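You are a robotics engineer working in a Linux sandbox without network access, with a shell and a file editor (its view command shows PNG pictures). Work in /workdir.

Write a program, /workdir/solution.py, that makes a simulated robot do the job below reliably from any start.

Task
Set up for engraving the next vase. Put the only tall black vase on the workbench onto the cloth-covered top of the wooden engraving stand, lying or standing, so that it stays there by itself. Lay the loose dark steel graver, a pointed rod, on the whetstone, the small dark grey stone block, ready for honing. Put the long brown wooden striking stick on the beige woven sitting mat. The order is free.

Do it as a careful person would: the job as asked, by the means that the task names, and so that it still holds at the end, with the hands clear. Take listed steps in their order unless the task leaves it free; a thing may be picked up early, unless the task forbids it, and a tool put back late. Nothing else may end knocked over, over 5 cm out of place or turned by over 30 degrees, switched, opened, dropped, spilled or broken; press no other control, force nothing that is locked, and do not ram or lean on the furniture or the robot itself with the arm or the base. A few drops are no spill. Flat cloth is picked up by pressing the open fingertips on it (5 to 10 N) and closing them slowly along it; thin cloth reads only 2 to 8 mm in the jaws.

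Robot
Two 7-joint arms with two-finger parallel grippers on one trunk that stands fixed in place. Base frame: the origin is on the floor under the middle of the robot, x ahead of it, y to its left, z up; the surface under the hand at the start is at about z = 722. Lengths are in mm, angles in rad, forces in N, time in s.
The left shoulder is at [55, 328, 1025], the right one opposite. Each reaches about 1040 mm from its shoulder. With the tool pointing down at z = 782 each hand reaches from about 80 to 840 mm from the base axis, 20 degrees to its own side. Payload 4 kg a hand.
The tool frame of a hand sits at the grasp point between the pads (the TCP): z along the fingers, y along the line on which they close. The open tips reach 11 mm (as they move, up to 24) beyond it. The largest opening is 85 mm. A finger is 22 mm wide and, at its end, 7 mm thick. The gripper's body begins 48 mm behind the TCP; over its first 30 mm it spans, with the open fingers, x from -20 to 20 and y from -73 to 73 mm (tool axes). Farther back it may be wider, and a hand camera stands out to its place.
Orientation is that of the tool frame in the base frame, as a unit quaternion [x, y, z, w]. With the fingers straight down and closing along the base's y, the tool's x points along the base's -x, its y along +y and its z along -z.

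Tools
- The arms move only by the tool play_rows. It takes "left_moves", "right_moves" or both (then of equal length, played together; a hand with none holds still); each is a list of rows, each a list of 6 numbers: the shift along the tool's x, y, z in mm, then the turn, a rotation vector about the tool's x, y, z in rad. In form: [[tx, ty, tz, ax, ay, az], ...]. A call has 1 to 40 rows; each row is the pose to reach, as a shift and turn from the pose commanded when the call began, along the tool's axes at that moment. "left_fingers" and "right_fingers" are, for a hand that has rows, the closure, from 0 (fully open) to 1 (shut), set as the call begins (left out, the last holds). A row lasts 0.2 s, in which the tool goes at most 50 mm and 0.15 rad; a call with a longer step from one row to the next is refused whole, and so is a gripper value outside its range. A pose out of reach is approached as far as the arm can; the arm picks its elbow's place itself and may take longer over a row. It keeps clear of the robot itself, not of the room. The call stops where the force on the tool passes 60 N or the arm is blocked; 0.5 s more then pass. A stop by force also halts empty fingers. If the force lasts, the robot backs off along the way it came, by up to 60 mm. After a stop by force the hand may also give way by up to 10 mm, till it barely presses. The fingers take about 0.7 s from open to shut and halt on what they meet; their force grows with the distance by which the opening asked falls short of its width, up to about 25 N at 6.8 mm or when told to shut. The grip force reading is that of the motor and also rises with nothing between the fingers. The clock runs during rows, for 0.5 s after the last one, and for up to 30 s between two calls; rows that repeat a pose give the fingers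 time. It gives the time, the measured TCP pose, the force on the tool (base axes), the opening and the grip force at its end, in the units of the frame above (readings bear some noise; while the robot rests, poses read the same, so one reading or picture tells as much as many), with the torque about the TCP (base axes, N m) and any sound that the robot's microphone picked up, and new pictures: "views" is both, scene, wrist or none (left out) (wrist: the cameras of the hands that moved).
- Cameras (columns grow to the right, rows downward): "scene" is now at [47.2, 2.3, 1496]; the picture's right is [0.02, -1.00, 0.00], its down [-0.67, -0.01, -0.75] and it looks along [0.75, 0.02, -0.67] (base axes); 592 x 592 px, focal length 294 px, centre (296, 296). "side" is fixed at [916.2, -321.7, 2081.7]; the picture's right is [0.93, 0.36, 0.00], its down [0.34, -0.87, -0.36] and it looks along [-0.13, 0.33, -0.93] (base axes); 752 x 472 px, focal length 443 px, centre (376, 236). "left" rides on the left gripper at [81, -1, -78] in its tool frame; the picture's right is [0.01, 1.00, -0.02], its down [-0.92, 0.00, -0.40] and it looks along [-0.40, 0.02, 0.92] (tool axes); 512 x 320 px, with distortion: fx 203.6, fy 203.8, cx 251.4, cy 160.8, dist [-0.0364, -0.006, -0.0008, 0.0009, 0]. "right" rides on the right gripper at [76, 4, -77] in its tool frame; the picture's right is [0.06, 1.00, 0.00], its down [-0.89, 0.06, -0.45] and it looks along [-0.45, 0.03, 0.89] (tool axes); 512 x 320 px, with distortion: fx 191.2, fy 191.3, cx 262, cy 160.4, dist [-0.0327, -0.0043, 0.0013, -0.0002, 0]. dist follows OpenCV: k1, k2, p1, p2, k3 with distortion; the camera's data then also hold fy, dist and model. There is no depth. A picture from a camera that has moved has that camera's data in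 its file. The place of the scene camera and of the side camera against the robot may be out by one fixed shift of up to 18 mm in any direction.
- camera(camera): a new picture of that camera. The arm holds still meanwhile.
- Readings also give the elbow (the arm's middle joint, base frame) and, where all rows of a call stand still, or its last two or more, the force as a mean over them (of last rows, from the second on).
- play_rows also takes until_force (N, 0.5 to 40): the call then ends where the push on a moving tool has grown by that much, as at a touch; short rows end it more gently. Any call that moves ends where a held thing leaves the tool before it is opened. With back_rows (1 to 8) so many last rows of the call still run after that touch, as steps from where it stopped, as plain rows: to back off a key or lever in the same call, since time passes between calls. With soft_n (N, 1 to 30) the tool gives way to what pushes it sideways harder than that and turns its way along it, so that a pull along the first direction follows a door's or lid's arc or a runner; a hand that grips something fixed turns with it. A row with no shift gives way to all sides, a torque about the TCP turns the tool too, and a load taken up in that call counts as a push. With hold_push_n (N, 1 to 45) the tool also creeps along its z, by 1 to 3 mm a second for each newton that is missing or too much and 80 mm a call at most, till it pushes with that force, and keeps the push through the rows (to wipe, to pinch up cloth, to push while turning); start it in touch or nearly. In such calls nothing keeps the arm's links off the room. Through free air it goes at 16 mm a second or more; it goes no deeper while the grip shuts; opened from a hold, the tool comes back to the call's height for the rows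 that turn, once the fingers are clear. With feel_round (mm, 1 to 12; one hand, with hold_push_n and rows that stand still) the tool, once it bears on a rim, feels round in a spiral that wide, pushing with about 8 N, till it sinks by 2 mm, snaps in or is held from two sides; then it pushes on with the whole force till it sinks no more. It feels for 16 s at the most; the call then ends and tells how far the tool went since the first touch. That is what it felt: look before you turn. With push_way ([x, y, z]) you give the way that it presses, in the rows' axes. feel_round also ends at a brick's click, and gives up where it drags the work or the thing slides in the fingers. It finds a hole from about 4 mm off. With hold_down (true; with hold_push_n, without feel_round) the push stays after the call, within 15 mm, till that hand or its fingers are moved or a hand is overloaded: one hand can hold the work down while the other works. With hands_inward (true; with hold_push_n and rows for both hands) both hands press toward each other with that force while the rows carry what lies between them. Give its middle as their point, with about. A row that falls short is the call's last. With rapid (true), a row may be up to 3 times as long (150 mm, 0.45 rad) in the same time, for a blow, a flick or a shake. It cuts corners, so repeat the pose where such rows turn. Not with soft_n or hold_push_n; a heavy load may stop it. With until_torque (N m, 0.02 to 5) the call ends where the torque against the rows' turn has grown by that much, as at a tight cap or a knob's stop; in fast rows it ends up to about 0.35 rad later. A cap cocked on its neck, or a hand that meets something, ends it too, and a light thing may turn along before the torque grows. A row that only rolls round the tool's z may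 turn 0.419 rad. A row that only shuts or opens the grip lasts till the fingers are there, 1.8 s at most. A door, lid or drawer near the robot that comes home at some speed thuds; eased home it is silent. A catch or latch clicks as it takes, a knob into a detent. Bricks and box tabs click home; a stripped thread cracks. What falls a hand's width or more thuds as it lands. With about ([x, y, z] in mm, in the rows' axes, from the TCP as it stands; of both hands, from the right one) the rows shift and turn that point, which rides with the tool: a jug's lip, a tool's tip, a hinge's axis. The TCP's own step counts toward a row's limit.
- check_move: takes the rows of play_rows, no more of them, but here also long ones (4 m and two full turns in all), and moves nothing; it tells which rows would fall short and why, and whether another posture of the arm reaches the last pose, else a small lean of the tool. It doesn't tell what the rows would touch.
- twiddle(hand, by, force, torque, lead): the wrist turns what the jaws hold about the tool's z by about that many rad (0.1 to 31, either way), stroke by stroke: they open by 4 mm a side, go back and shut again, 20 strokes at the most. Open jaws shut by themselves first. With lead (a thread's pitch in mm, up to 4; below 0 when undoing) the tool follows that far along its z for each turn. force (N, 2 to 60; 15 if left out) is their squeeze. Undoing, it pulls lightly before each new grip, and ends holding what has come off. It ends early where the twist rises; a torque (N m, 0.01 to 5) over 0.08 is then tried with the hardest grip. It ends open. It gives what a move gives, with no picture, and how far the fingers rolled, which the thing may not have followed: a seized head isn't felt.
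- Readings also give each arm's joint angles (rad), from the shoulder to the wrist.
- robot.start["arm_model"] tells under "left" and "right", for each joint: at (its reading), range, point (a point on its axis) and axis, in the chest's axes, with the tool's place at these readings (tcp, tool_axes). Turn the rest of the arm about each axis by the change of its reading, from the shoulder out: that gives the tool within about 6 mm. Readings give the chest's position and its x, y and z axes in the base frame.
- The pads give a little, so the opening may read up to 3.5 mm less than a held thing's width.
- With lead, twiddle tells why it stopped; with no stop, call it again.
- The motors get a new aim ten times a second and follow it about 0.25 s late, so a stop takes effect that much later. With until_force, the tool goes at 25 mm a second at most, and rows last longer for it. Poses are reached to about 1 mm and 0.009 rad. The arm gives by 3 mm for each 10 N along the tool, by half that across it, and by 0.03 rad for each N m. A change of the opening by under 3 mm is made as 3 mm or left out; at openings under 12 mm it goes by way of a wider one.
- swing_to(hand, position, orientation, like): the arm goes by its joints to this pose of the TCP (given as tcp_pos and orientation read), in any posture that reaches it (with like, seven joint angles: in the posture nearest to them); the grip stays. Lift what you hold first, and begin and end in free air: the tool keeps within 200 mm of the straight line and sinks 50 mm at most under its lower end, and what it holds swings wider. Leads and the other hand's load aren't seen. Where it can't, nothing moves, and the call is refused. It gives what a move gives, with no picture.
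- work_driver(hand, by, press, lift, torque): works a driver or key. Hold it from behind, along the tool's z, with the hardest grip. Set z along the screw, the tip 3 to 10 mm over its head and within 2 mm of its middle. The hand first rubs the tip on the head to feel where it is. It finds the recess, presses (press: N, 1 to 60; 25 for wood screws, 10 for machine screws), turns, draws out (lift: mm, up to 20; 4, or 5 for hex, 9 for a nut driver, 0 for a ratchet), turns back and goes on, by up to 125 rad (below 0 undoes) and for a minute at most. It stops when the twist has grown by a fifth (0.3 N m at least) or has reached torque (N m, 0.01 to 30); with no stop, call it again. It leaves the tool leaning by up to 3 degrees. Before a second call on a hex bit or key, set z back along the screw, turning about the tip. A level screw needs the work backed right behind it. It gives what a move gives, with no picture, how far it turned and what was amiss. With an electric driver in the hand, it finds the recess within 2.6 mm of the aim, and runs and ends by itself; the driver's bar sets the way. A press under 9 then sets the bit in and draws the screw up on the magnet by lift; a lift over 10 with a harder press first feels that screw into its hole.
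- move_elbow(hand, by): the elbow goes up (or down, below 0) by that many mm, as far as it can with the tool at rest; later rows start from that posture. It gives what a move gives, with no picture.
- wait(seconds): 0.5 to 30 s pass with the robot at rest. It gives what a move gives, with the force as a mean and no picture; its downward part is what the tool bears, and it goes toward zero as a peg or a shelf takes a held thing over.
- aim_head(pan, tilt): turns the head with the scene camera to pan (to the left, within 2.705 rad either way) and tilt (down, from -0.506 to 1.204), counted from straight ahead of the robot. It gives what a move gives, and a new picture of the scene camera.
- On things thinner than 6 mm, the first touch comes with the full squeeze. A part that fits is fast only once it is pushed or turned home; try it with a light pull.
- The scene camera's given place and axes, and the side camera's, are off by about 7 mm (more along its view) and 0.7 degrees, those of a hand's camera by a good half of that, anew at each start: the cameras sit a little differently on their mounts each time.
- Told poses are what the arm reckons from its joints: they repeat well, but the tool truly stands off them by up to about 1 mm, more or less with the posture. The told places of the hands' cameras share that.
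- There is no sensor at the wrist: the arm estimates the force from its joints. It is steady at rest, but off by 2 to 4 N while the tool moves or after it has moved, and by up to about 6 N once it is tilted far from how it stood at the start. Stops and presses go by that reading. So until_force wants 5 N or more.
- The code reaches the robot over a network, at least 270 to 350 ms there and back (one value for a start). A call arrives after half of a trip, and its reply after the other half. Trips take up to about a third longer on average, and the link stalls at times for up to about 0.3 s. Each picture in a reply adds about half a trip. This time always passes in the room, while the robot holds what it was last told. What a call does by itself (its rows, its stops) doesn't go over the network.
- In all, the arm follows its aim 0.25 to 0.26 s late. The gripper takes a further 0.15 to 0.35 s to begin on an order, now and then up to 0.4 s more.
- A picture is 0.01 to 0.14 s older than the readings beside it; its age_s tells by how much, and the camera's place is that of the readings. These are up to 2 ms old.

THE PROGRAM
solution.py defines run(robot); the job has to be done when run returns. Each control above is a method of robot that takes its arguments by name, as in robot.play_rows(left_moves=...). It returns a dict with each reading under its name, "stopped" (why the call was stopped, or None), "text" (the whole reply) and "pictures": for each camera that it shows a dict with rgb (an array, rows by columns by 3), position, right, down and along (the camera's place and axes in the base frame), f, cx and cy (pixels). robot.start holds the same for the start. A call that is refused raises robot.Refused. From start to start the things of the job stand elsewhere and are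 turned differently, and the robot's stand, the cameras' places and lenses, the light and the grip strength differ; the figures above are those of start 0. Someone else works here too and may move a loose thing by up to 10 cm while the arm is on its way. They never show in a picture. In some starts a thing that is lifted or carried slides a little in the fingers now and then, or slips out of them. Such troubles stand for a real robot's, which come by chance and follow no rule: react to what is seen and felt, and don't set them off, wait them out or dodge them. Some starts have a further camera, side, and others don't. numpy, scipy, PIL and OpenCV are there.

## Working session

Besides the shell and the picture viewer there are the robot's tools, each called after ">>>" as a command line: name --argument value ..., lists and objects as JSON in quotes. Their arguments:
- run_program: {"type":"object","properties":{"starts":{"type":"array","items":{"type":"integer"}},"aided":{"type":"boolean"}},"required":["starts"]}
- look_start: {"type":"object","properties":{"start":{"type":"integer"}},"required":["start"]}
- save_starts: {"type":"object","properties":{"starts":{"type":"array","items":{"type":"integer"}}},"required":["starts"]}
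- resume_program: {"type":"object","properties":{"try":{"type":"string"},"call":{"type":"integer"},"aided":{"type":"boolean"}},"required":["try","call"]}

Start 0 reads:
t: 0.0
left_tcp_pos: [373.2, 335.3, 1129.2]
left_orientation: [0.0, 1.0, 0.0, -0.001]
left_ft_force: [0.0, 0.0, 0.0]
left_torque: [0.0, 0.0, 0.0]
left_gripper_width: 85.1
left_gripper_force: 0.1
left_joint angles: [-1.908, -0.37, -1.346, 1.569, -0.361, 1.655, -2.594]
left_elbow: [103.0, 177.0, 1414.9]
right_tcp_pos: [498.2, -335.3, 1129.1]
right_orientation: [-0.001, 1.0, 0.0, -0.002]
right_ft_force: [0.0, 0.0, 0.0]
right_torque: [0.0, 0.0, 0.0]
right_gripper_width: 85.1
right_gripper_force: 0.0
right_joint angles: [0.684, 0.436, 1.162, 1.258, -0.4, 1.693, -2.749]
right_elbow: [207.9, -222.1, 1404.0]
chest position: [0.0, -0.0, 1025.0]
chest axes: [[1.0, 0.0, 0.0], [0.0, 1.0, 0.0], [0.0, 0.0, 1.0]]
head pan, tilt: [0.023, 0.73]
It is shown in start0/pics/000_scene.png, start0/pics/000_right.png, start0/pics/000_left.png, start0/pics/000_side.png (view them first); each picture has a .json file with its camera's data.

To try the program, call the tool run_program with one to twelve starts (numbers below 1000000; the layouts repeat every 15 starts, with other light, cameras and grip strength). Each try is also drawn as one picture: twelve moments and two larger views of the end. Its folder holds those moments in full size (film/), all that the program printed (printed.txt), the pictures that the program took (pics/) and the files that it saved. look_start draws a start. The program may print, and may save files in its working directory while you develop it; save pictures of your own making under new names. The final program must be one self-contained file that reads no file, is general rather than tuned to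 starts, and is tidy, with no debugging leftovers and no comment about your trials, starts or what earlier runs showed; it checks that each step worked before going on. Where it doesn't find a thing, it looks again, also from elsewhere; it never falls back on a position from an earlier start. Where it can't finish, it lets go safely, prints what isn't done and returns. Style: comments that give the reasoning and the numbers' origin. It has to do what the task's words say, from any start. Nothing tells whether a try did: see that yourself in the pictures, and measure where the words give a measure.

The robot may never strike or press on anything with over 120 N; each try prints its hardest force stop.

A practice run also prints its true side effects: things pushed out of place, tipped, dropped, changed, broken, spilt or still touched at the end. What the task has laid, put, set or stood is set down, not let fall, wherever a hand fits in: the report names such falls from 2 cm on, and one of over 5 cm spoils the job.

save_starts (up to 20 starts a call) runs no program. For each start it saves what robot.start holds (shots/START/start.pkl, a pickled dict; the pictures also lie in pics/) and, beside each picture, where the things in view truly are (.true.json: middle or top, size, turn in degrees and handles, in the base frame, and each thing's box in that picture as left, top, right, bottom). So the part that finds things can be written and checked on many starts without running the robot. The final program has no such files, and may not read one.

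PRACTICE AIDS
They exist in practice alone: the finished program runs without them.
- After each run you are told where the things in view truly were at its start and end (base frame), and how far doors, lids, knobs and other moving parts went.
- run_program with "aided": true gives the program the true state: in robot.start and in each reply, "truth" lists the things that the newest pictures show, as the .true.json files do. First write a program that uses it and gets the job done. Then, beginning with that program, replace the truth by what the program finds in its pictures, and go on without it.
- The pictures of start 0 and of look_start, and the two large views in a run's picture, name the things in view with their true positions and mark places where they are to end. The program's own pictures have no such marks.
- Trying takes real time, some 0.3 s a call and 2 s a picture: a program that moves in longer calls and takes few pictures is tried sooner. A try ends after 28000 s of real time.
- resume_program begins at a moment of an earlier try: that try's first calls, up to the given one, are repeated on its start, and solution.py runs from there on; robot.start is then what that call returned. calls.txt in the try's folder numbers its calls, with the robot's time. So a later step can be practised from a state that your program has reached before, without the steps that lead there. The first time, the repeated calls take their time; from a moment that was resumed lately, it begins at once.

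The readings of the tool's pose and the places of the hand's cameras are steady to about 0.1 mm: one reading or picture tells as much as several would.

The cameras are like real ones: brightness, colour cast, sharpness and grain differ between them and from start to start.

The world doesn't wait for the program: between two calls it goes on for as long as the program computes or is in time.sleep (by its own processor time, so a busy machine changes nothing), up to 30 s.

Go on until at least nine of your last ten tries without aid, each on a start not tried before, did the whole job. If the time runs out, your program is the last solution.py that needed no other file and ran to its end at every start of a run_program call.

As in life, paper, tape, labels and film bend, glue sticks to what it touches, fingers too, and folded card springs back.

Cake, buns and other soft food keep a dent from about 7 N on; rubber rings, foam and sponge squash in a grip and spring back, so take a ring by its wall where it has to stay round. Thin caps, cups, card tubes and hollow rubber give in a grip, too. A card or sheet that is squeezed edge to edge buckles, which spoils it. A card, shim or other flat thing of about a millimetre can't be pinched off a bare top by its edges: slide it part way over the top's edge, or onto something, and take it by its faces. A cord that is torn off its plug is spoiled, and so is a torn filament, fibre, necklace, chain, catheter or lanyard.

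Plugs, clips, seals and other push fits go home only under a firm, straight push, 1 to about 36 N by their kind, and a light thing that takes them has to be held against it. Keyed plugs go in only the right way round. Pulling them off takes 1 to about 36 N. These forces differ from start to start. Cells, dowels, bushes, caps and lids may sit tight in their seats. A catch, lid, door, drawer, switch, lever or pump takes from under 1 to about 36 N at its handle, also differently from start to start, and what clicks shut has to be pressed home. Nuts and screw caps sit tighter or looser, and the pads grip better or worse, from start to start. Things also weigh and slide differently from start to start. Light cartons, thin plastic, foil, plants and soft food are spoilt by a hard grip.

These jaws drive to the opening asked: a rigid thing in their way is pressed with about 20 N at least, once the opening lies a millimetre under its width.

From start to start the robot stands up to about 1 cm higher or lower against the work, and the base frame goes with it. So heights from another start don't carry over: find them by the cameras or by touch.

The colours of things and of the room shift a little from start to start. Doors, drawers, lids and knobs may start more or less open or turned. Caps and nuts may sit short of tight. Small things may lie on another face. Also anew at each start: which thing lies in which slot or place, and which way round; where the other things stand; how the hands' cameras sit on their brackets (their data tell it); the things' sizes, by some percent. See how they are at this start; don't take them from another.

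```bash
cd /workdir; ls -laR . | head -50; cat start0/pics/*.json; nproc; free -g
```

```text
.:
total 16
drwxr-xr-x  4 agent agent 4096 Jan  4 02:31 .
drwxr-xr-x 22 root  root  4096 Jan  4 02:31 ..
drwxr-xr-x  2 agent agent 4096 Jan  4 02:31 pics
drwxr-xr-x  3 agent agent 4096 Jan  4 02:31 start0

./pics:
total 8
drwxr-xr-x 2 agent agent 4096 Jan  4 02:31 .
drwxr-xr-x 4 agent agent 4096 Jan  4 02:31 ..

./start0:
total 12
drwxr-xr-x 3 agent agent 4096 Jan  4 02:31 .
drwxr-xr-x 4 agent agent 4096 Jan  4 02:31 ..
drwxr-xr-x 2 agent agent 4096 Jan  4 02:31 pics

./start0/pics:
total 1444
drwxr-xr-x 2 agent agent   4096 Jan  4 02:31 .
drwxr-xr-x 3 agent agent   4096 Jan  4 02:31 ..
-rw-r--r-- 1 agent agent    275 Jan  1  1970 000_left.json
-rw-r--r-- 1 agent agent 217803 Jan  1  1970 000_left.png
-rw-r--r-- 1 agent agent    274 Jan  1  1970 000_right.json
-rw-r--r-- 1 agent agent 222563 Jan  1  1970 000_right.png
-rw-r--r-- 1 agent agent    193 Jan  1  1970 000_scene.json
-rw-r--r-- 1 agent agent 475393 Jan  1  1970 000_scene.png
-rw-r--r-- 1 agent agent    196 Jan  1  1970 000_side.json
-rw-r--r-- 1 agent agent 527040 Jan  1  1970 000_side.png
{"position": [292.4, 334.9, 1207.2], "right": [-0.0104, 0.9997, 0.0202], "down": [0.9162, 0.0014, 0.4009], "along": [0.4008, 0.0227, -0.9159], "f": 203.6, "cx": 251.4, "cy": 160.8, "fy": 203.8, "dist": [-0.0364, -0.006, -0.0008, 0.0009, 0], "model": "radial", "age_s": 0.093}{"position": [422.8, -332.0, 1207.2], "right": [-0.0628, 0.998, 0.0021], "down": [0.893, 0.0551, 0.4467], "along": [0.4457, 0.0299, -0.8946], "f": 191.2, "cx": 262.0, "cy": 160.4, "fy": 191.3, "dist": [-0.0327, -0.0043, 0.0013, -0.0002, 0], "model": "radial", "age_s": 0.07}{"position": [47.2, 2.3, 1496.0], "right": [0.0222, -0.9998, 0.0], "down": [-0.6664, -0.0148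, -0.7454], "along": [0.7452, 0.0166, -0.6666], "f": 293.9, "cx": 296.0, "cy": 296.0, "age_s": 0.089}{"position": [916.2, -321.7, 2081.7], "right": [0.9324, 0.3614, 0.0], "down": [0.3375, -0.8706, -0.3579], "along": [-0.1294, 0.3337, -0.9338], "f": 443.2, "cx": 376.0, "cy": 236.0, "age_s": 0.067}2
               total        used        free      shared  buff/cache   available
Mem:               3           0           3           0           0           3
Swap:              0           0           0
```

View /workdir/start0/pics/000_scene.png

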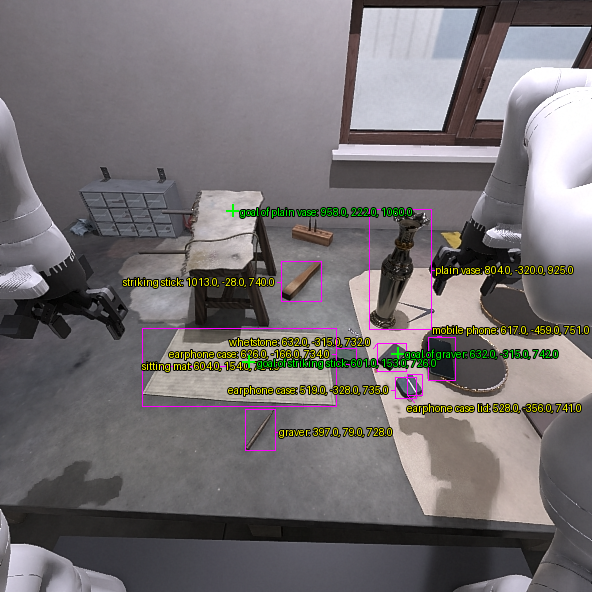

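View /workdir/start0/pics/000_side.png

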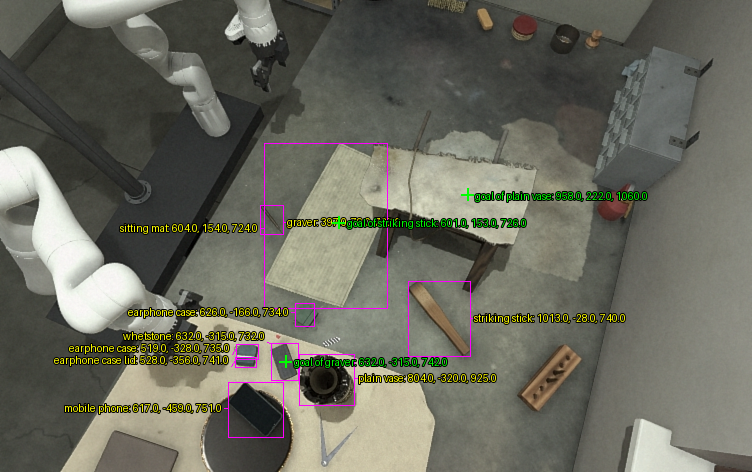

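View /workdir/start0/pics/000_left.png

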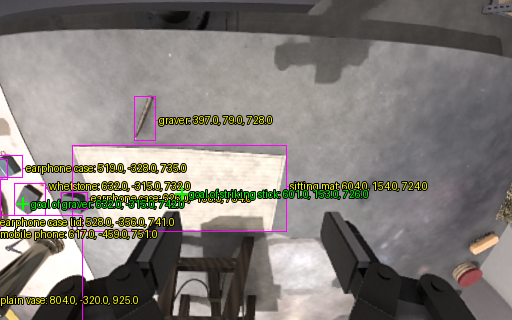

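View /workdir/start0/pics/000_right.png

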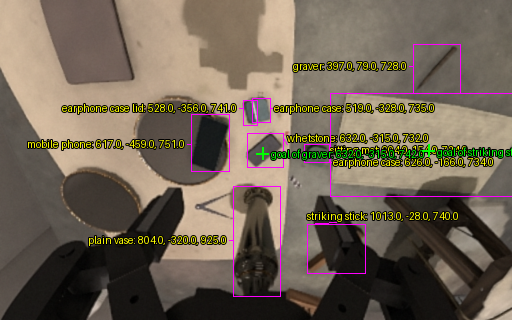

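>>> save_starts --starts '[0,1,2,3,4,5,6,7,8,9,10,11,12,13,14,15,16,17,18,19]'

```text
shots/0: start.pkl, pics/000_scene.true.json, pics/000_right.true.json, pics/000_left.true.json, pics/000_side.true.json
shots/1: start.pkl, pics/000_scene.true.json, pics/000_right.true.json, pics/000_left.true.json, pics/000_side.true.json
shots/2: start.pkl, pics/000_scene.true.json, pics/000_right.true.json, pics/000_left.true.json, pics/000_side.true.json
shots/3: start.pkl, pics/000_scene.true.json, pics/000_right.true.json, pics/000_left.true.json, pics/000_side.true.json
shots/4: start.pkl, pics/000_scene.true.json, pics/000_right.true.json, pics/000_left.true.json, pics/000_side.true.json
shots/5: start.pkl, pics/000_scene.true.json, pics/000_right.true.json, pics/000_left.true.json, pics/000_side.true.json
shots/6: start.pkl, pics/000_scene.true.json, pics/000_right.true.json, pics/000_left.true.json, pics/000_side.true.json
shots/7: start.pkl, pics/000_scene.true.json, pics/000_right.true.json, pics/000_left.true.json, pics/000_side.true.json
shots/8: start.pkl, pics/000_scene.true.json, pics/000_right.true.json, pics/000_left.true.json, pics/000_side.true.json
shots/9: start.pkl, pics/000_scene.true.json, pics/000_right.true.json, pics/000_left.true.json, pics/000_side.true.json
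shots/10: start.pkl, pics/000_scene.true.json, pics/000_right.true.json, pics/000_left.true.json, pics/000_side.true.json
shots/11: start.pkl, pics/000_scene.true.json, pics/000_right.true.json, pics/000_left.true.json, pics/000_side.true.json
shots/12: start.pkl, pics/000_scene.true.json, pics/000_right.true.json, pics/000_left.true.json, pics/000_side.true.json
shots/13: start.pkl, pics/000_scene.true.json, pics/000_right.true.json, pics/000_left.true.json, pics/000_side.true.json
shots/14: start.pkl, pics/000_scene.true.json, pics/000_right.true.json, pics/000_left.true.json, pics/000_side.true.json
shots/15: start.pkl, pics/000_scene.true.json, pics/000_right.true.json, pics/000_left.true.json, pics/000_side.true.json
shots/16: start.pkl, pics/000_scene.true.json, pics/000_right.true.json, pics/000_left.true.json, pics/000_side.true.json
shots/17: start.pkl, pics/000_scene.true.json, pics/000_right.true.json, pics/000_left.true.json, pics/000_side.true.json
shots/18: start.pkl, pics/000_scene.true.json, pics/000_right.true.json, pics/000_left.true.json, pics/000_side.true.json
shots/19: start.pkl, pics/000_scene.true.json, pics/000_right.true.json, pics/000_left.true.json, pics/000_side.true.json
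```

```bash
cd /workdir; ls shots/0 shots/0/pics; cat shots/0/pics/000_scene.true.json; echo; python3 -c "
import pickle
d=pickle.load(open('shots/0/start.pkl','rb'))
for k,v in d.items():
    if k=='pictures':
        for c,p in v.items(): print(c,{a:(b if a!='rgb' else b.shape) for a,b in p.items()})
    else: print(k,repr(v))
"; python3 -c "import cv2,scipy,numpy,sys;print(cv2.__version__,scipy.__version__,numpy.__version__,sys.version)"; pip list 2>/dev/null
```

```text
shots/0:
pics
start.pkl

shots/0/pics:
000_left.json
000_left.png
000_left.true.json
000_right.json
000_right.png
000_right.true.json
000_scene.json
000_scene.png
000_scene.true.json
000_side.json
000_side.png
000_side.true.json
{"time_s": 0.0, "things": [{"name": "plain vase", "centre": [804.0, -320.0, 925.0], "size": [98.0, 96.0, 404.0], "yaw": -57.0, "tilt": 0, "foot_top_z": [723.0, 1128.0], "box": [369, 209, 431, 329]}, {"name": "engraving stand", "top": [958.0, 222.0, 1060.0], "size": [150.0, 320.0], "yaw": -91.0}, {"name": "graver", "centre": [397.0, 79.0, 728.0], "size": [125.0, 11.0, 11.0], "yaw": -30.0, "tilt": 0, "foot_top_z": [722.0, 733.0], "box": [245, 409, 275, 450]}, {"name": "whetstone", "centre": [632.0, -315.0, 732.0], "size": [94.0, 47.0, 18.0], "yaw": -45.0, "tilt": 0, "foot_top_z": [723.0, 741.0], "box": [377, 343, 406, 371]}, {"name": "striking stick", "centre": [1013.0, -28.0, 740.0], "size": [256.0, 42.0, 34.0], "yaw": 148.0, "tilt": 0, "foot_top_z": [722.0, 757.0], "box": [281, 261, 321, 301]}, {"name": "sitting mat", "centre": [604.0, 154.0, 724.0], "corners": [[727.0, -103.0, 724.0], [740.0, 409.0, 724.0], [487.0, 434.0, 724.0], [466.0, -121.0, 724.0]], "top_z": 726.0, "own_corners": [[487.0, 434.0, 724.0], [466.0, -121.0, 724.0], [727.0, -103.0, 724.0], [740.0, 409.0, 724.0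]], "lies_open": 1.0, "box": [142, 328, 336, 406]}, {"name": "earphone case lid", "centre": [528.0, -356.0, 741.0], "handles": [[530.0, -363.0, 743.0]], "moves": "turns", "axis": [-0.96, -0.29, 0.0], "pivot": [525.0, -347.0, 742.0], "now": 27.9, "shut_open": [0.0, 100.0], "box": [407, 374, 422, 395]}, {"name": "earphone case", "centre": [519.0, -328.0, 735.0], "size": [56.0, 38.0, 24.0], "yaw": -163.0, "tilt": 0, "foot_top_z": [723.0, 747.0], "box": [395, 377, 416, 398]}, {"name": "mobile phone", "centre": [617.0, -459.0, 751.0], "size": [148.0, 73.0, 9.0], "yaw": -17.0, "tilt": 4, "foot_top_z": [742.0, 760.0], "box": [428, 337, 455, 380]}, {"name": "earphone case", "centre": [626.0, -166.0, 734.0], "size": [56.0, 38.0, 24.0], "yaw": -102.0, "tilt": 0, "foot_top_z": [722.0, 746.0], "box": [336, 348, 356, 364]}]}
stopped None
text 't: 0.0\nleft_tcp_pos: [373.2, 335.3, 1129.2]\nleft_orientation: [0.0, 1.0, 0.0, -0.001]\nleft_ft_force: [0.0, 0.0, 0.0]\nleft_torque: [0.0, 0.0, 0.0]\nleft_gripper_width: 85.1\nleft_gripper_force: 0.1\nleft_joint angles: [-1.908, -0.37, -1.346, 1.569, -0.361, 1.655, -2.594]\nleft_elbow: [103.0, 177.0, 1414.9]\nright_tcp_pos: [498.2, -335.3, 1129.1]\nright_orientation: [-0.001, 1.0, 0.0, -0.002]\nright_ft_force: [0.0, 0.0, 0.0]\nright_torque: [0.0, 0.0, 0.0]\nright_gripper_width: 85.1\nright_gripper_force: 0.0\nright_joint angles: [0.684, 0.436, 1.162, 1.258, -0.4, 1.693, -2.749]\nright_elbow: [207.9, -222.1, 1404.0]\nchest position: [0.0, -0.0, 1025.0]\nchest axes: [[1.0, 0.0, 0.0], [0.0, 1.0, 0.0], [0.0, 0.0, 1.0]]\nhead pan, tilt: [0.023, 0.73]'
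t 0.0
left_tcp_pos [373.2, 335.3, 1129.2]
left_orientation [0.0, 1.0, 0.0, -0.001]
left_ft_force [0.0, 0.0, 0.0]
left_torque [0.0, 0.0, 0.0]
left_gripper_width 85.1
left_gripper_force 0.1
left_joint angles [-1.908, -0.37, -1.346, 1.569, -0.361, 1.655, -2.594]
left_elbow [103.0, 177.0, 1414.9]
right_tcp_pos [498.2, -335.3, 1129.1]
right_orientation [-0.001, 1.0, 0.0, -0.002]
right_ft_force [0.0, 0.0, 0.0]
right_torque [0.0, 0.0, 0.0]
right_gripper_width 85.1
right_gripper_force 0.0
right_joint angles [0.684, 0.436, 1.162, 1.258, -0.4, 1.693, -2.749]
right_elbow [207.9, -222.1, 1404.0]
chest position [0.0, -0.0, 1025.0]
chest axes [[1.0, 0.0, 0.0], [0.0, 1.0, 0.0], [0.0, 0.0, 1.0]]
head pan, tilt [0.023, 0.73]
scene {'position': array([  47.2,    2.3, 1496. ]), 'right': array([ 0.0222, -0.9998,  0.    ]), 'down': array([-0.6664, -0.0148, -0.7454]), 'along': array([ 0.7452,  0.0166, -0.6666]), 'f': 293.9, 'cx': 296.0, 'cy': 296.0, 'age_s': 0.089, 'rgb': (592, 592, 3)}
right {'position': array([ 422.8, -332. , 1207.2]), 'right': array([-0.0628,  0.998 ,  0.0021]), 'down': array([0.893 , 0.0551, 0.4467]), 'along': array([ 0.4457,  0.0299, -0.8946]), 'f': 191.2, 'cx': 262.0, 'cy': 160.4, 'fy': 191.3, 'dist': array([-0.0327, -0.0043,  0.0013, -0.0002,  0.    ]), 'model': 'radial', 'age_s': 0.07, 'rgb': (320, 512, 3)}
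left {'position': array([ 292.4,  334.9, 1207.2]), 'right': array([-0.0104,  0.9997,  0.0202]), 'down': array([0.9162, 0.0014, 0.4009]), 'along': array([ 0.4008,  0.0227, -0.9159]), 'f': 203.6, 'cx': 251.4, 'cy': 160.8, 'fy': 203.8, 'dist': array([-0.0364, -0.006 , -0.0008,  0.0009,  0.    ]), 'model': 'radial', 'age_s': 0.093, 'rgb': (320, 512, 3)}
side {'position': array([ 916.2, -321.7, 2081.7]), 'right': array([0.9324, 0.3614, 0.    ]), 'down': array([ 0.3375, -0.8706, -0.3579]), 'along': array([-0.1294,  0.3337, -0.9338]), 'f': 443.2, 'cx': 376.0, 'cy': 236.0, 'age_s': 0.067, 'rgb': (472, 752, 3)}
arm_model {'left': {'at': [-1.90799, -0.37053, -1.34513, 1.56905, -0.36093, 1.65405, -2.59373], 'range': [[-3.05433, 3.05433], [-2.19911, 2.19911], [-3.05433, 3.05433], [0.03491, 2.53073], [-3.05433, 3.05433], [-2.04204, 2.04204], [-3.05433, 3.05433]], 'point': [[60.0, 330.0, -128.4], [54.9, 328.2, 0.0], [74.1, 254.2, 196.1], [102.6, 177.4, 390.0], [283.2, 280.5, 404.9], [373.4, 335.3, 413.7], [373.4, 335.2, 246.2]], 'axis': [[0.0, 0.0, -1.0], [-0.9437, -0.3308, 0.0], [0.1198, -0.3417, 0.9322], [-0.5118, 0.7833, 0.3529], [0.8509, 0.5187, 0.0827], [-0.5206, 0.8538, 0.001], [-0.0009, 0.0006, -1.0]], 'slides': [False, False, False, False, False, False, False], 'tcp': [373.2, 335.3, 104.2], 'tool_axes': [[-1.0, 0.0003, 0.0009], [0.0003, 1.0, 0.0006], [-0.0009, 0.0006, -1.0]]}, 'right': {'at': [0.6833, 0.43633, 1.16309, 1.25803, -0.4002, 1.69279, -2.74837], 'range': [[-3.05433, 3.05433], [-2.19911, 2.19911], [-3.05433, 3.05433], [0.03491, 2.53073], [-3.05433, 3.05433], [-2.04204, 2.04204], [-3.05433, 3.05433]], 'point': [[60.0, -330.0, -128.4], [63.4, -334.2, 0.0], [136.4, -283.0, 190.7], [207.8, -221.5, 378.9], [401.6, -295.3, 401.3], [498.8, -335.3, 413.9], [498.5, -335.2, 246.5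]], 'axis': [[0.0, 0.0, 1.0], [-0.6314, 0.7755, 0.0], [-0.3277, -0.2668, -0.9063], [0.3949, 0.8328, -0.388], [-0.9175, 0.3794, -0.1194], [0.3823, 0.9241, -0.0013], [0.0026, 0.0004, 1.0]], 'slides': [False, False, False, False, False, False, False], 'tcp': [498.1, -335.3, 104.4], 'tool_axes': [[-1.0, -0.001, 0.0026], [-0.001, 1.0, -0.0004], [-0.0026, -0.0004, -1.0]]}}
4.12.0 1.16.1 2.3.5 3.13.15 (main, Aug  5 2026, 12:25:43) [GCC 15.3.0]
```

```bash
cd /workdir; mkdir -p dev; cat > dev/summ.py <<'E'
import pickle,json,glob,sys,os
import numpy as np
def truth(s):
    out={}
    for f in sorted(glob.glob(f'/workdir/shots/{s}/pics/*.true.json')):
        for t in json.load(open(f))['things']:
            key=(t['name'],tuple(t.get('centre',t.get('top'))))
            out[key]=t
    return list(out.values())
if __name__=='__main__':
  ss=sorted(int(x) for x in os.listdir('/workdir/shots'))
  for nm in ['plain vase','engraving stand','graver','whetstone','striking stick','sitting mat']:
    print(nm)
    for s in ss:
        for t in truth(s):
            if t['name']==nm: print(' ',s,t.get('centre',t.get('top')),t.get('size'),t.get('yaw'),t.get('tilt'),t.get('foot_top_z'),t.get('corners',''))
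  for s in ss:
    d=pickle.load(open(f'/workdir/shots/{s}/start.pkl','rb'))
    print(s,d['left_tcp_pos'],d['right_tcp_pos'],d['left_orientation'],d['head pan, tilt'],d['chest position'],list(d['pictures']),d['pictures']['scene']['f'],d['pictures']['scene']['rgb'].shape,d['pictures']['left']['f'],d['pictures']['left']['rgb'].shape, sorted(set(t['name'] for t in truth(s)) - {'plain vase','engraving stand','graver','whetstone','striking stick','sitting mat'}))
E
python3 dev/summ.py
python3 -c "
import cv2,numpy as np
for k in range(0,16,4):
    ims=[cv2.resize(cv2.imread(f'shots/{s}/pics/000_scene.png')[130:560],None,fx=1.5,fy=1.5,interpolation=cv2.INTER_CUBIC) for s in range(k,k+4)]
    cv2.imwrite(f'pics/m{k}.png',np.vstack([np.hstack(ims[:2]),np.hstack(ims[2:])]))
"
```

```text
plain vase
  0 [804.0, -320.0, 925.0] [98.0, 96.0, 404.0] -57.0 0 [723.0, 1128.0] 
  1 [827.0, -388.0, 931.0] [98.0, 96.0, 404.0] -59.0 0 [729.0, 1134.0] 
  2 [790.0, -289.0, 916.0] [98.0, 96.0, 404.0] -57.0 0 [714.0, 1118.0] 
  3 [823.0, -329.0, 930.0] [98.0, 96.0, 404.0] -57.0 0 [728.0, 1132.0] 
  4 [819.0, -340.0, 913.0] [98.0, 96.0, 404.0] -57.0 0 [711.0, 1115.0] 
  5 [825.0, -655.0, 926.0] [98.0, 96.0, 404.0] -58.0 0 [724.0, 1128.0] 
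  6 [884.0, -242.0, 915.0] [98.0, 96.0, 404.0] -51.0 0 [713.0, 1117.0] 
  7 [900.0, -226.0, 930.0] [98.0, 96.0, 404.0] -50.0 0 [728.0, 1132.0] 
  8 [833.0, -167.0, 924.0] [98.0, 96.0, 404.0] -56.0 0 [722.0, 1127.0] 
  9 [862.0, -47.0, 932.0] [98.0, 96.0, 404.0] -49.0 0 [730.0, 1134.0] 
  10 [852.0, -170.0, 917.0] [98.0, 96.0, 404.0] -51.0 0 [715.0, 1119.0] 
  11 [816.0, -322.0, 924.0] [98.0, 96.0, 404.0] -59.0 0 [722.0, 1126.0] 
  12 [793.0, -652.0, 916.0] [98.0, 96.0, 404.0] -60.0 0 [714.0, 1118.0] 
  13 [869.0, -178.0, 930.0] [98.0, 96.0, 404.0] -50.0 0 [727.0, 1132.0] 
  14 [812.0, -398.0, 929.0] [98.0, 96.0, 404.0] -61.0 0 [727.0, 1132.0] 
  15 [804.0, -320.0, 925.0] [98.0, 96.0, 404.0] -57.0 0 [723.0, 1128.0] 
  16 [827.0, -388.0, 931.0] [98.0, 96.0, 404.0] -59.0 0 [729.0, 1134.0] 
  17 [790.0, -289.0, 916.0] [98.0, 96.0, 404.0] -57.0 0 [714.0, 1118.0] 
  18 [823.0, -329.0, 930.0] [98.0, 96.0, 404.0] -57.0 0 [728.0, 1132.0] 
  19 [819.0, -340.0, 913.0] [98.0, 96.0, 404.0] -57.0 0 [711.0, 1115.0] 
engraving stand
  0 [958.0, 222.0, 1060.0] [150.0, 320.0] -91.0 None None 
  1 [996.0, 149.0, 1066.0] [150.0, 320.0] -93.0 None None 
  2 [944.0, 253.0, 1051.0] [150.0, 320.0] -91.0 None None 
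  3 [975.0, 212.0, 1065.0] [150.0, 320.0] -91.0 None None 
  4 [968.0, 203.0, 1048.0] [150.0, 320.0] -91.0 None None 
  5 [989.0, -117.0, 1061.0] [150.0, 320.0] -92.0 None None 
  6 [981.0, 312.0, 1050.0] [150.0, 320.0] -85.0 None None 
  7 [986.0, 331.0, 1065.0] [150.0, 320.0] -84.0 None None 
  8 [979.0, 376.0, 1059.0] [150.0, 320.0] -90.0 None None 
  9 [938.0, 511.0, 1067.0] [150.0, 320.0] -83.0 None None 
  10 [944.0, 385.0, 1052.0] [150.0, 320.0] -85.0 None None 
  11 [986.0, 214.0, 1059.0] [150.0, 320.0] -93.0 None None 
  12 [974.0, -119.0, 1051.0] [150.0, 320.0] -94.0 None None 
  13 [953.0, 379.0, 1065.0] [150.0, 320.0] -84.0 None None 
  14 [1002.0, 132.0, 1064.0] [150.0, 320.0] -95.0 None None 
  15 [958.0, 222.0, 1060.0] [150.0, 320.0] -91.0 None None 
  16 [996.0, 149.0, 1066.0] [150.0, 320.0] -93.0 None None 
  17 [944.0, 253.0, 1051.0] [150.0, 320.0] -91.0 None None 
  18 [975.0, 212.0, 1065.0] [150.0, 320.0] -91.0 None None 
  19 [968.0, 203.0, 1048.0] [150.0, 320.0] -91.0 None None 
graver
  0 [397.0, 79.0, 728.0] [125.0, 11.0, 11.0] -30.0 0 [722.0, 733.0] 
  1 [506.0, -191.0, 734.0] [125.0, 11.0, 11.0] -7.0 0 [728.0, 739.0] 
  2 [284.0, 23.0, 719.0] [125.0, 11.0, 11.0] 100.0 0 [713.0, 724.0] 
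  3 [374.0, 58.0, 733.0] [125.0, 11.0, 11.0] -133.0 0 [727.0, 738.0] 
  4 [405.0, -111.0, 716.0] [125.0, 11.0, 11.0] -45.0 0 [710.0, 721.0] 
  5 [467.0, -517.0, 729.0] [125.0, 11.0, 11.0] -91.0 0 [723.0, 734.0] 
  6 [493.0, -146.0, 717.0] [125.0, 11.0, 11.0] 72.0 0 [712.0, 723.0] 
  7 [386.0, 61.0, 732.0] [125.0, 11.0, 11.0] -126.0 0 [727.0, 738.0] 
  8 [252.0, -101.0, 727.0] [125.0, 11.0, 11.0] -90.0 0 [721.0, 732.0] 
  9 [397.0, -6.0, 734.0] [125.0, 11.0, 11.0] -107.0 0 [729.0, 740.0] 
  10 [331.0, 58.0, 720.0] [125.0, 11.0, 11.0] 178.0 0 [714.0, 725.0] 
  11 [372.0, 87.0, 726.0] [125.0, 11.0, 11.0] 13.0 0 [721.0, 732.0] 
  12 [308.0, -272.0, 718.0] [125.0, 11.0, 11.0] 153.0 0 [713.0, 724.0] 
  13 [380.0, 62.0, 732.0] [125.0, 11.0, 11.0] 115.0 0 [727.0, 737.0] 
  14 [449.0, -43.0, 732.0] [125.0, 11.0, 11.0] -108.0 0 [726.0, 737.0] 
  15 [397.0, 79.0, 728.0] [125.0, 11.0, 11.0] -30.0 0 [722.0, 733.0] 
  16 [506.0, -191.0, 734.0] [125.0, 11.0, 11.0] -7.0 0 [728.0, 739.0] 
  17 [284.0, 23.0, 719.0] [125.0, 11.0, 11.0] 100.0 0 [713.0, 724.0] 
  18 [374.0, 58.0, 733.0] [125.0, 11.0, 11.0] -133.0 0 [727.0, 738.0] 
  19 [405.0, -111.0, 716.0] [125.0, 11.0, 11.0] -45.0 0 [710.0, 721.0] 
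whetstone
  0 [632.0, -315.0, 732.0] [94.0, 47.0, 18.0] -45.0 0 [723.0, 741.0] 
  1 [690.0, -398.0, 739.0] [99.0, 50.0, 19.0] 77.0 0 [729.0, 748.0] 
  2 [431.0, -316.0, 724.0] [104.0, 52.0, 19.0] -87.0 0 [714.0, 734.0] 
  3 [665.0, -273.0, 738.0] [99.0, 50.0, 19.0] -147.0 1 [728.0, 748.0] 
  4 [659.0, -364.0, 721.0] [100.0, 50.0, 19.0] 17.0 0 [711.0, 730.0] 
  5 [706.0, -617.0, 733.0] [91.0, 45.0, 17.0] -85.0 0 [724.0, 742.0] 
  6 [717.0, -237.0, 722.0] [92.0, 46.0, 17.0] 78.0 0 [713.0, 731.0] 
  7 [707.0, -248.0, 737.0] [97.0, 49.0, 18.0] 6.0 0 [728.0, 746.0] 
  8 [673.0, -108.0, 732.0] [98.0, 49.0, 18.0] 155.0 0 [723.0, 742.0] 
  9 [724.0, -71.0, 739.0] [101.0, 51.0, 19.0] 109.0 0 [730.0, 749.0] 
  10 [681.0, -140.0, 724.0] [89.0, 45.0, 17.0] 118.0 1 [715.0, 733.0] 
  11 [638.0, -299.0, 731.0] [95.0, 47.0, 18.0] -83.0 0 [722.0, 740.0] 
  12 [428.0, -575.0, 723.0] [90.0, 45.0, 17.0] 61.0 1 [714.0, 732.0] 
  13 [700.0, -207.0, 736.0] [89.0, 45.0, 17.0] 29.0 0 [727.0, 744.0] 
  14 [660.0, -330.0, 736.0] [90.0, 45.0, 17.0] 117.0 1 [727.0, 745.0] 
  15 [632.0, -315.0, 732.0] [94.0, 47.0, 18.0] -45.0 0 [723.0, 741.0] 
  16 [690.0, -398.0, 739.0] [99.0, 50.0, 19.0] 77.0 0 [729.0, 748.0] 
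  17 [431.0, -316.0, 724.0] [104.0, 52.0, 19.0] -87.0 0 [714.0, 734.0] 
  18 [665.0, -273.0, 738.0] [99.0, 50.0, 19.0] -147.0 1 [728.0, 748.0] 
  19 [659.0, -364.0, 721.0] [100.0, 50.0, 19.0] 17.0 0 [711.0, 730.0] 
striking stick
  0 [1013.0, -28.0, 740.0] [256.0, 42.0, 34.0] 148.0 0 [722.0, 757.0] 
  1 [964.0, -125.0, 743.0] [276.0, 45.0, 30.0] 131.0 0 [728.0, 758.0] 
  2 [1032.0, -83.0, 730.0] [264.0, 43.0, 34.0] 154.0 0 [713.0, 747.0] 
  3 [1010.0, -87.0, 744.0] [288.0, 47.0, 35.0] -128.0 0 [727.0, 762.0] 
  4 [1120.0, -55.0, 726.0] [285.0, 46.0, 31.0] 46.0 0 [710.0, 741.0] 
  5 [1023.0, -443.0, 740.0] [279.0, 45.0, 33.0] -21.0 0 [723.0, 756.0] 
  6 [1117.0, 19.0, 729.0] [279.0, 45.0, 34.0] 18.0 0 [712.0, 746.0] 
  7 [977.0, -16.0, 744.0] [285.0, 46.0, 34.0] 42.0 0 [727.0, 761.0] 
  8 [1019.0, 108.0, 737.0] [273.0, 44.0, 31.0] 156.0 0 [721.0, 752.0] 
  9 [1030.0, 284.0, 745.0] [270.0, 44.0, 32.0] -22.0 0 [729.0, 761.0] 
  10 [1037.0, 116.0, 730.0] [257.0, 42.0, 32.0] -138.0 0 [714.0, 746.0] 
  11 [1018.0, -96.0, 737.0] [255.0, 41.0, 33.0] -66.0 0 [721.0, 754.0] 
  12 [1028.0, -405.0, 728.0] [290.0, 47.0, 30.0] 50.0 0 [713.0, 743.0] 
  13 [905.0, 91.0, 744.0] [258.0, 42.0, 34.0] 7.0 0 [727.0, 761.0] 
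  14 [1085.0, -165.0, 743.0] [282.0, 46.0, 34.0] -76.0 0 [726.0, 760.0] 
  15 [1013.0, -28.0, 740.0] [256.0, 42.0, 34.0] 148.0 0 [722.0, 757.0] 
  16 [964.0, -125.0, 743.0] [276.0, 45.0, 30.0] 131.0 0 [728.0, 758.0] 
  17 [1032.0, -83.0, 730.0] [264.0, 43.0, 34.0] 154.0 0 [713.0, 747.0] 
  18 [1010.0, -87.0, 744.0] [288.0, 47.0, 35.0] -128.0 0 [727.0, 762.0] 
  19 [1120.0, -55.0, 726.0] [285.0, 46.0, 31.0] 46.0 0 [710.0, 741.0] 
sitting mat
  0 [604.0, 154.0, 724.0] None None None None [[727.0, -103.0, 724.0], [740.0, 409.0, 724.0], [487.0, 434.0, 724.0], [466.0, -121.0, 724.0]]
  1 [641.0, 92.0, 730.0] None None None None [[757.0, -169.0, 730.0], [784.0, 342.0, 730.0], [532.0, 375.0, 730.0], [495.0, -179.0, 730.0]]
  2 [590.0, 185.0, 715.0] None None None None [[714.0, -72.0, 715.0], [727.0, 440.0, 715.0], [474.0, 465.0, 715.0], [452.0, -90.0, 715.0]]
  3 [622.0, 144.0, 729.0] None None None None [[746.0, -113.0, 729.0], [758.0, 399.0, 729.0], [504.0, 424.0, 729.0], [484.0, -131.0, 729.0]]
  4 [614.0, 132.0, 712.0] None None None None [[740.0, -124.0, 712.0], [748.0, 388.0, 712.0], [495.0, 410.0, 712.0], [479.0, -145.0, 712.0]]
  5 [634.0, -177.0, 725.0] None None None None [[753.0, -437.0, 725.0], [776.0, 75.0, 725.0], [523.0, 105.0, 725.0], [491.0, -450.0, 725.0]]
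  6 [636.0, 208.0, 713.0] None None None None [[786.0, -35.0, 714.0], [746.0, 476.0, 714.0], [491.0, 474.0, 714.0], [528.0, -80.0, 714.0]]
  7 [643.0, 220.0, 729.0] None None None None [[797.0, -20.0, 729.0], [747.0, 490.0, 729.0], [493.0, 483.0, 729.0], [540.0, -70.0, 729.0]]
  8 [626.0, 303.0, 723.0] None None None None [[753.0, 48.0, 723.0], [758.0, 560.0, 723.0], [505.0, 581.0, 723.0], [492.0, 26.0, 723.0]]
  9 [597.0, 394.0, 731.0] None None None None [[755.0, 156.0, 731.0], [696.0, 665.0, 731.0], [442.0, 654.0, 731.0], [499.0, 102.0, 731.0]]
  10 [600.0, 279.0, 716.0] None None None None [[751.0, 36.0, 716.0], [708.0, 547.0, 716.0], [453.0, 544.0, 716.0], [494.0, -10.0, 716.0]]
  11 [630.0, 157.0, 722.0] None None None None [[745.0, -104.0, 723.0], [774.0, 408.0, 723.0], [522.0, 441.0, 723.0], [484.0, -113.0, 723.0]]
  12 [617.0, -169.0, 715.0] None None None None [[727.0, -432.0, 715.0], [766.0, 79.0, 715.0], [514.0, 116.0, 715.0], [465.0, -437.0, 715.0]]
  13 [610.0, 267.0, 728.0] None None None None [[765.0, 27.0, 728.0], [713.0, 537.0, 728.0], [459.0, 530.0, 728.0], [508.0, -23.0, 728.0]]
  14 [644.0, 89.0, 728.0] None None None None [[750.0, -177.0, 728.0], [797.0, 334.0, 728.0], [547.0, 376.0, 728.0], [488.0, -177.0, 728.0]]
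  15 [604.0, 154.0, 724.0] None None None None [[727.0, -103.0, 724.0], [740.0, 409.0, 724.0], [487.0, 434.0, 724.0], [466.0, -121.0, 724.0]]
  16 [641.0, 92.0, 730.0] None None None None [[757.0, -169.0, 730.0], [784.0, 342.0, 730.0], [532.0, 375.0, 730.0], [495.0, -179.0, 730.0]]
  17 [590.0, 185.0, 715.0] None None None None [[714.0, -72.0, 715.0], [727.0, 440.0, 715.0], [474.0, 465.0, 715.0], [452.0, -90.0, 715.0]]
  18 [622.0, 144.0, 729.0] None None None None [[746.0, -113.0, 729.0], [758.0, 399.0, 729.0], [504.0, 424.0, 729.0], [484.0, -131.0, 729.0]]
  19 [614.0, 132.0, 712.0] None None None None [[740.0, -124.0, 712.0], [748.0, 388.0, 712.0], [495.0, 410.0, 712.0], [479.0, -145.0, 712.0]]
0 [373.2, 335.3, 1129.2] [498.2, -335.3, 1129.1] [0.0, 1.0, 0.0, -0.001] [0.023, 0.73] [0.0, -0.0, 1025.0] ['scene', 'right', 'left', 'side'] 293.9 (592, 592, 3) 203.6 (320, 512, 3) ['earphone case', 'earphone case lid', 'mobile phone']
1 [373.8, 335.3, 1129.4] [499.0, -335.8, 1129.5] [0.0, 1.0, 0.0, 0.0] [-0.058, 0.672] [0.1, -0.2, 1024.7] ['scene', 'right', 'left', 'side'] 305.6 (592, 592, 3) 167.7 (320, 512, 3) ['earphone case', 'earphone case lid', 'mobile phone']
2 [374.2, 334.2, 1129.1] [374.1, -336.0, 1128.7] [0.001, 1.0, 0.0, 0.0] [0.038, 0.78] [0.0, 0.1, 1024.8] ['scene', 'right', 'left', 'side'] 232.1 (592, 592, 3) 111.2 (320, 512, 3) ['earphone case', 'earphone case lid']
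3 [373.4, 334.7, 1129.3] [374.4, -335.1, 1129.7] [0.002, 1.0, 0.0, -0.001] [0.047, 0.768] [-0.1, 0.2, 1024.8] ['scene', 'right', 'left', 'side'] 222.9 (592, 592, 3) 148.2 (320, 512, 3) ['earphone case', 'earphone case lid']
4 [374.0, 335.1, 1129.1] [374.1, -335.3, 1129.1] [0.0, 1.0, 0.002, 0.0] [0.019, 0.688] [-0.3, -0.1, 1024.9] ['scene', 'right', 'left', 'side'] 237.6 (592, 592, 3) 133.5 (320, 512, 3) ['earphone case', 'earphone case lid']
5 [373.6, 334.9, 1129.2] [175.2, -654.7, 1128.9] [0.001, 1.0, 0.0, 0.0] [-0.356, 0.668] [-0.2, -0.1, 1024.7] ['scene', 'right', 'left', 'side'] 294.6 (592, 592, 3) 132.8 (320, 512, 3) []
6 [373.8, 335.7, 1129.5] [373.7, -335.3, 1128.9] [-0.001, 1.0, 0.001, 0.001] [0.08, 0.637] [-0.1, -0.0, 1024.8] ['scene', 'right', 'left', 'side'] 274.7 (592, 592, 3) 113.3 (320, 512, 3) []
7 [374.1, 335.0, 1129.2] [374.0, -335.3, 1129.4] [0.0, 1.0, 0.0, 0.001] [0.113, 0.763] [-0.1, -0.1, 1024.8] ['scene', 'right', 'left', 'side'] 255.0 (592, 592, 3) 226.6 (320, 512, 3) []
8 [374.2, 335.7, 1130.1] [373.6, -335.7, 1129.2] [0.0, 1.0, 0.0, 0.002] [0.105, 0.812] [-0.0, -0.1, 1024.7] ['scene', 'right', 'left', 'side'] 235.1 (592, 592, 3) 203.8 (320, 512, 3) []
9 [374.0, 335.0, 1129.5] [373.6, -335.4, 1129.3] [0.0, 1.0, 0.0, 0.001] [0.253, 0.698] [-0.0, -0.0, 1024.7] ['scene', 'right', 'left', 'side'] 236.4 (592, 592, 3) 131.6 (320, 512, 3) ['felt pad']
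10 [373.9, 336.0, 1129.3] [373.4, -335.5, 1129.2] [-0.001, 1.0, -0.001, 0.001] [0.204, 0.766] [-0.2, -0.0, 1024.7] ['scene', 'right', 'left', 'side'] 234.6 (592, 592, 3) 131.1 (320, 512, 3) []
11 [373.9, 335.3, 1129.4] [374.0, -335.2, 1129.1] [0.0, 1.0, 0.0, 0.0] [-0.005, 0.735] [-0.1, 0.1, 1024.9] ['scene', 'right', 'left', 'side'] 285.5 (592, 592, 3) 130.9 (320, 512, 3) ['earphone case', 'earphone case lid']
12 [373.4, 335.2, 1129.3] [178.9, -653.4, 1129.4] [0.0, 1.0, 0.001, 0.0] [-0.496, 0.714] [0.0, -0.1, 1025.0] ['scene', 'right', 'left', 'side'] 237.2 (592, 592, 3) 165.9 (320, 512, 3) []
13 [373.5, 334.7, 1129.5] [373.6, -335.4, 1128.7] [-0.002, 1.0, -0.001, 0.0] [0.094, 0.712] [0.0, 0.1, 1024.5] ['scene', 'right', 'left', 'side'] 223.2 (592, 592, 3) 135.2 (320, 512, 3) []
14 [373.4, 335.1, 1129.5] [373.9, -335.3, 1129.5] [0.001, 1.0, 0.001, 0.0] [-0.126, 0.716] [-0.0, -0.1, 1024.6] ['scene', 'right', 'left', 'side'] 224.1 (592, 592, 3) 145.9 (320, 512, 3) ['earphone case', 'earphone case lid']
15 [373.6, 335.2, 1129.2] [498.6, -334.8, 1129.4] [0.001, 1.0, 0.001, 0.0] [0.007, 0.75] [0.1, 0.0, 1024.8] ['scene', 'right', 'left', 'side'] 265.4 (592, 592, 3) 175.9 (320, 512, 3) ['earphone case', 'earphone case lid', 'mobile phone']
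16 [373.4, 335.7, 1129.3] [499.0, -335.4, 1129.4] [0.001, 1.0, 0.0, 0.0] [-0.091, 0.731] [-0.1, 0.2, 1024.8] ['scene', 'right', 'left', 'side'] 266.1 (592, 592, 3) 141.4 (320, 512, 3) ['earphone case', 'earphone case lid', 'mobile phone']
17 [373.4, 335.6, 1129.4] [498.8, -335.8, 1130.0] [-0.001, 1.0, 0.001, 0.0] [0.07, 0.794] [-0.1, -0.2, 1024.9] ['scene', 'right', 'left', 'side'] 270.0 (592, 592, 3) 132.3 (320, 512, 3) ['earphone case', 'earphone case lid', 'mobile phone']
18 [374.0, 335.4, 1129.3] [374.0, -335.7, 1129.3] [0.0, 1.0, 0.001, 0.001] [0.007, 0.756] [-0.2, 0.1, 1024.9] ['scene', 'right', 'left', 'side'] 238.2 (592, 592, 3) 188.9 (320, 512, 3) ['earphone case', 'earphone case lid']
19 [373.4, 335.1, 1128.9] [373.6, -335.9, 1129.2] [0.0, 1.0, 0.001, -0.001] [-0.066, 0.771] [-0.2, -0.0, 1024.8] ['scene', 'right', 'left', 'side'] 275.9 (592, 592, 3) 150.4 (320, 512, 3) ['earphone case', 'earphone case lid']
```

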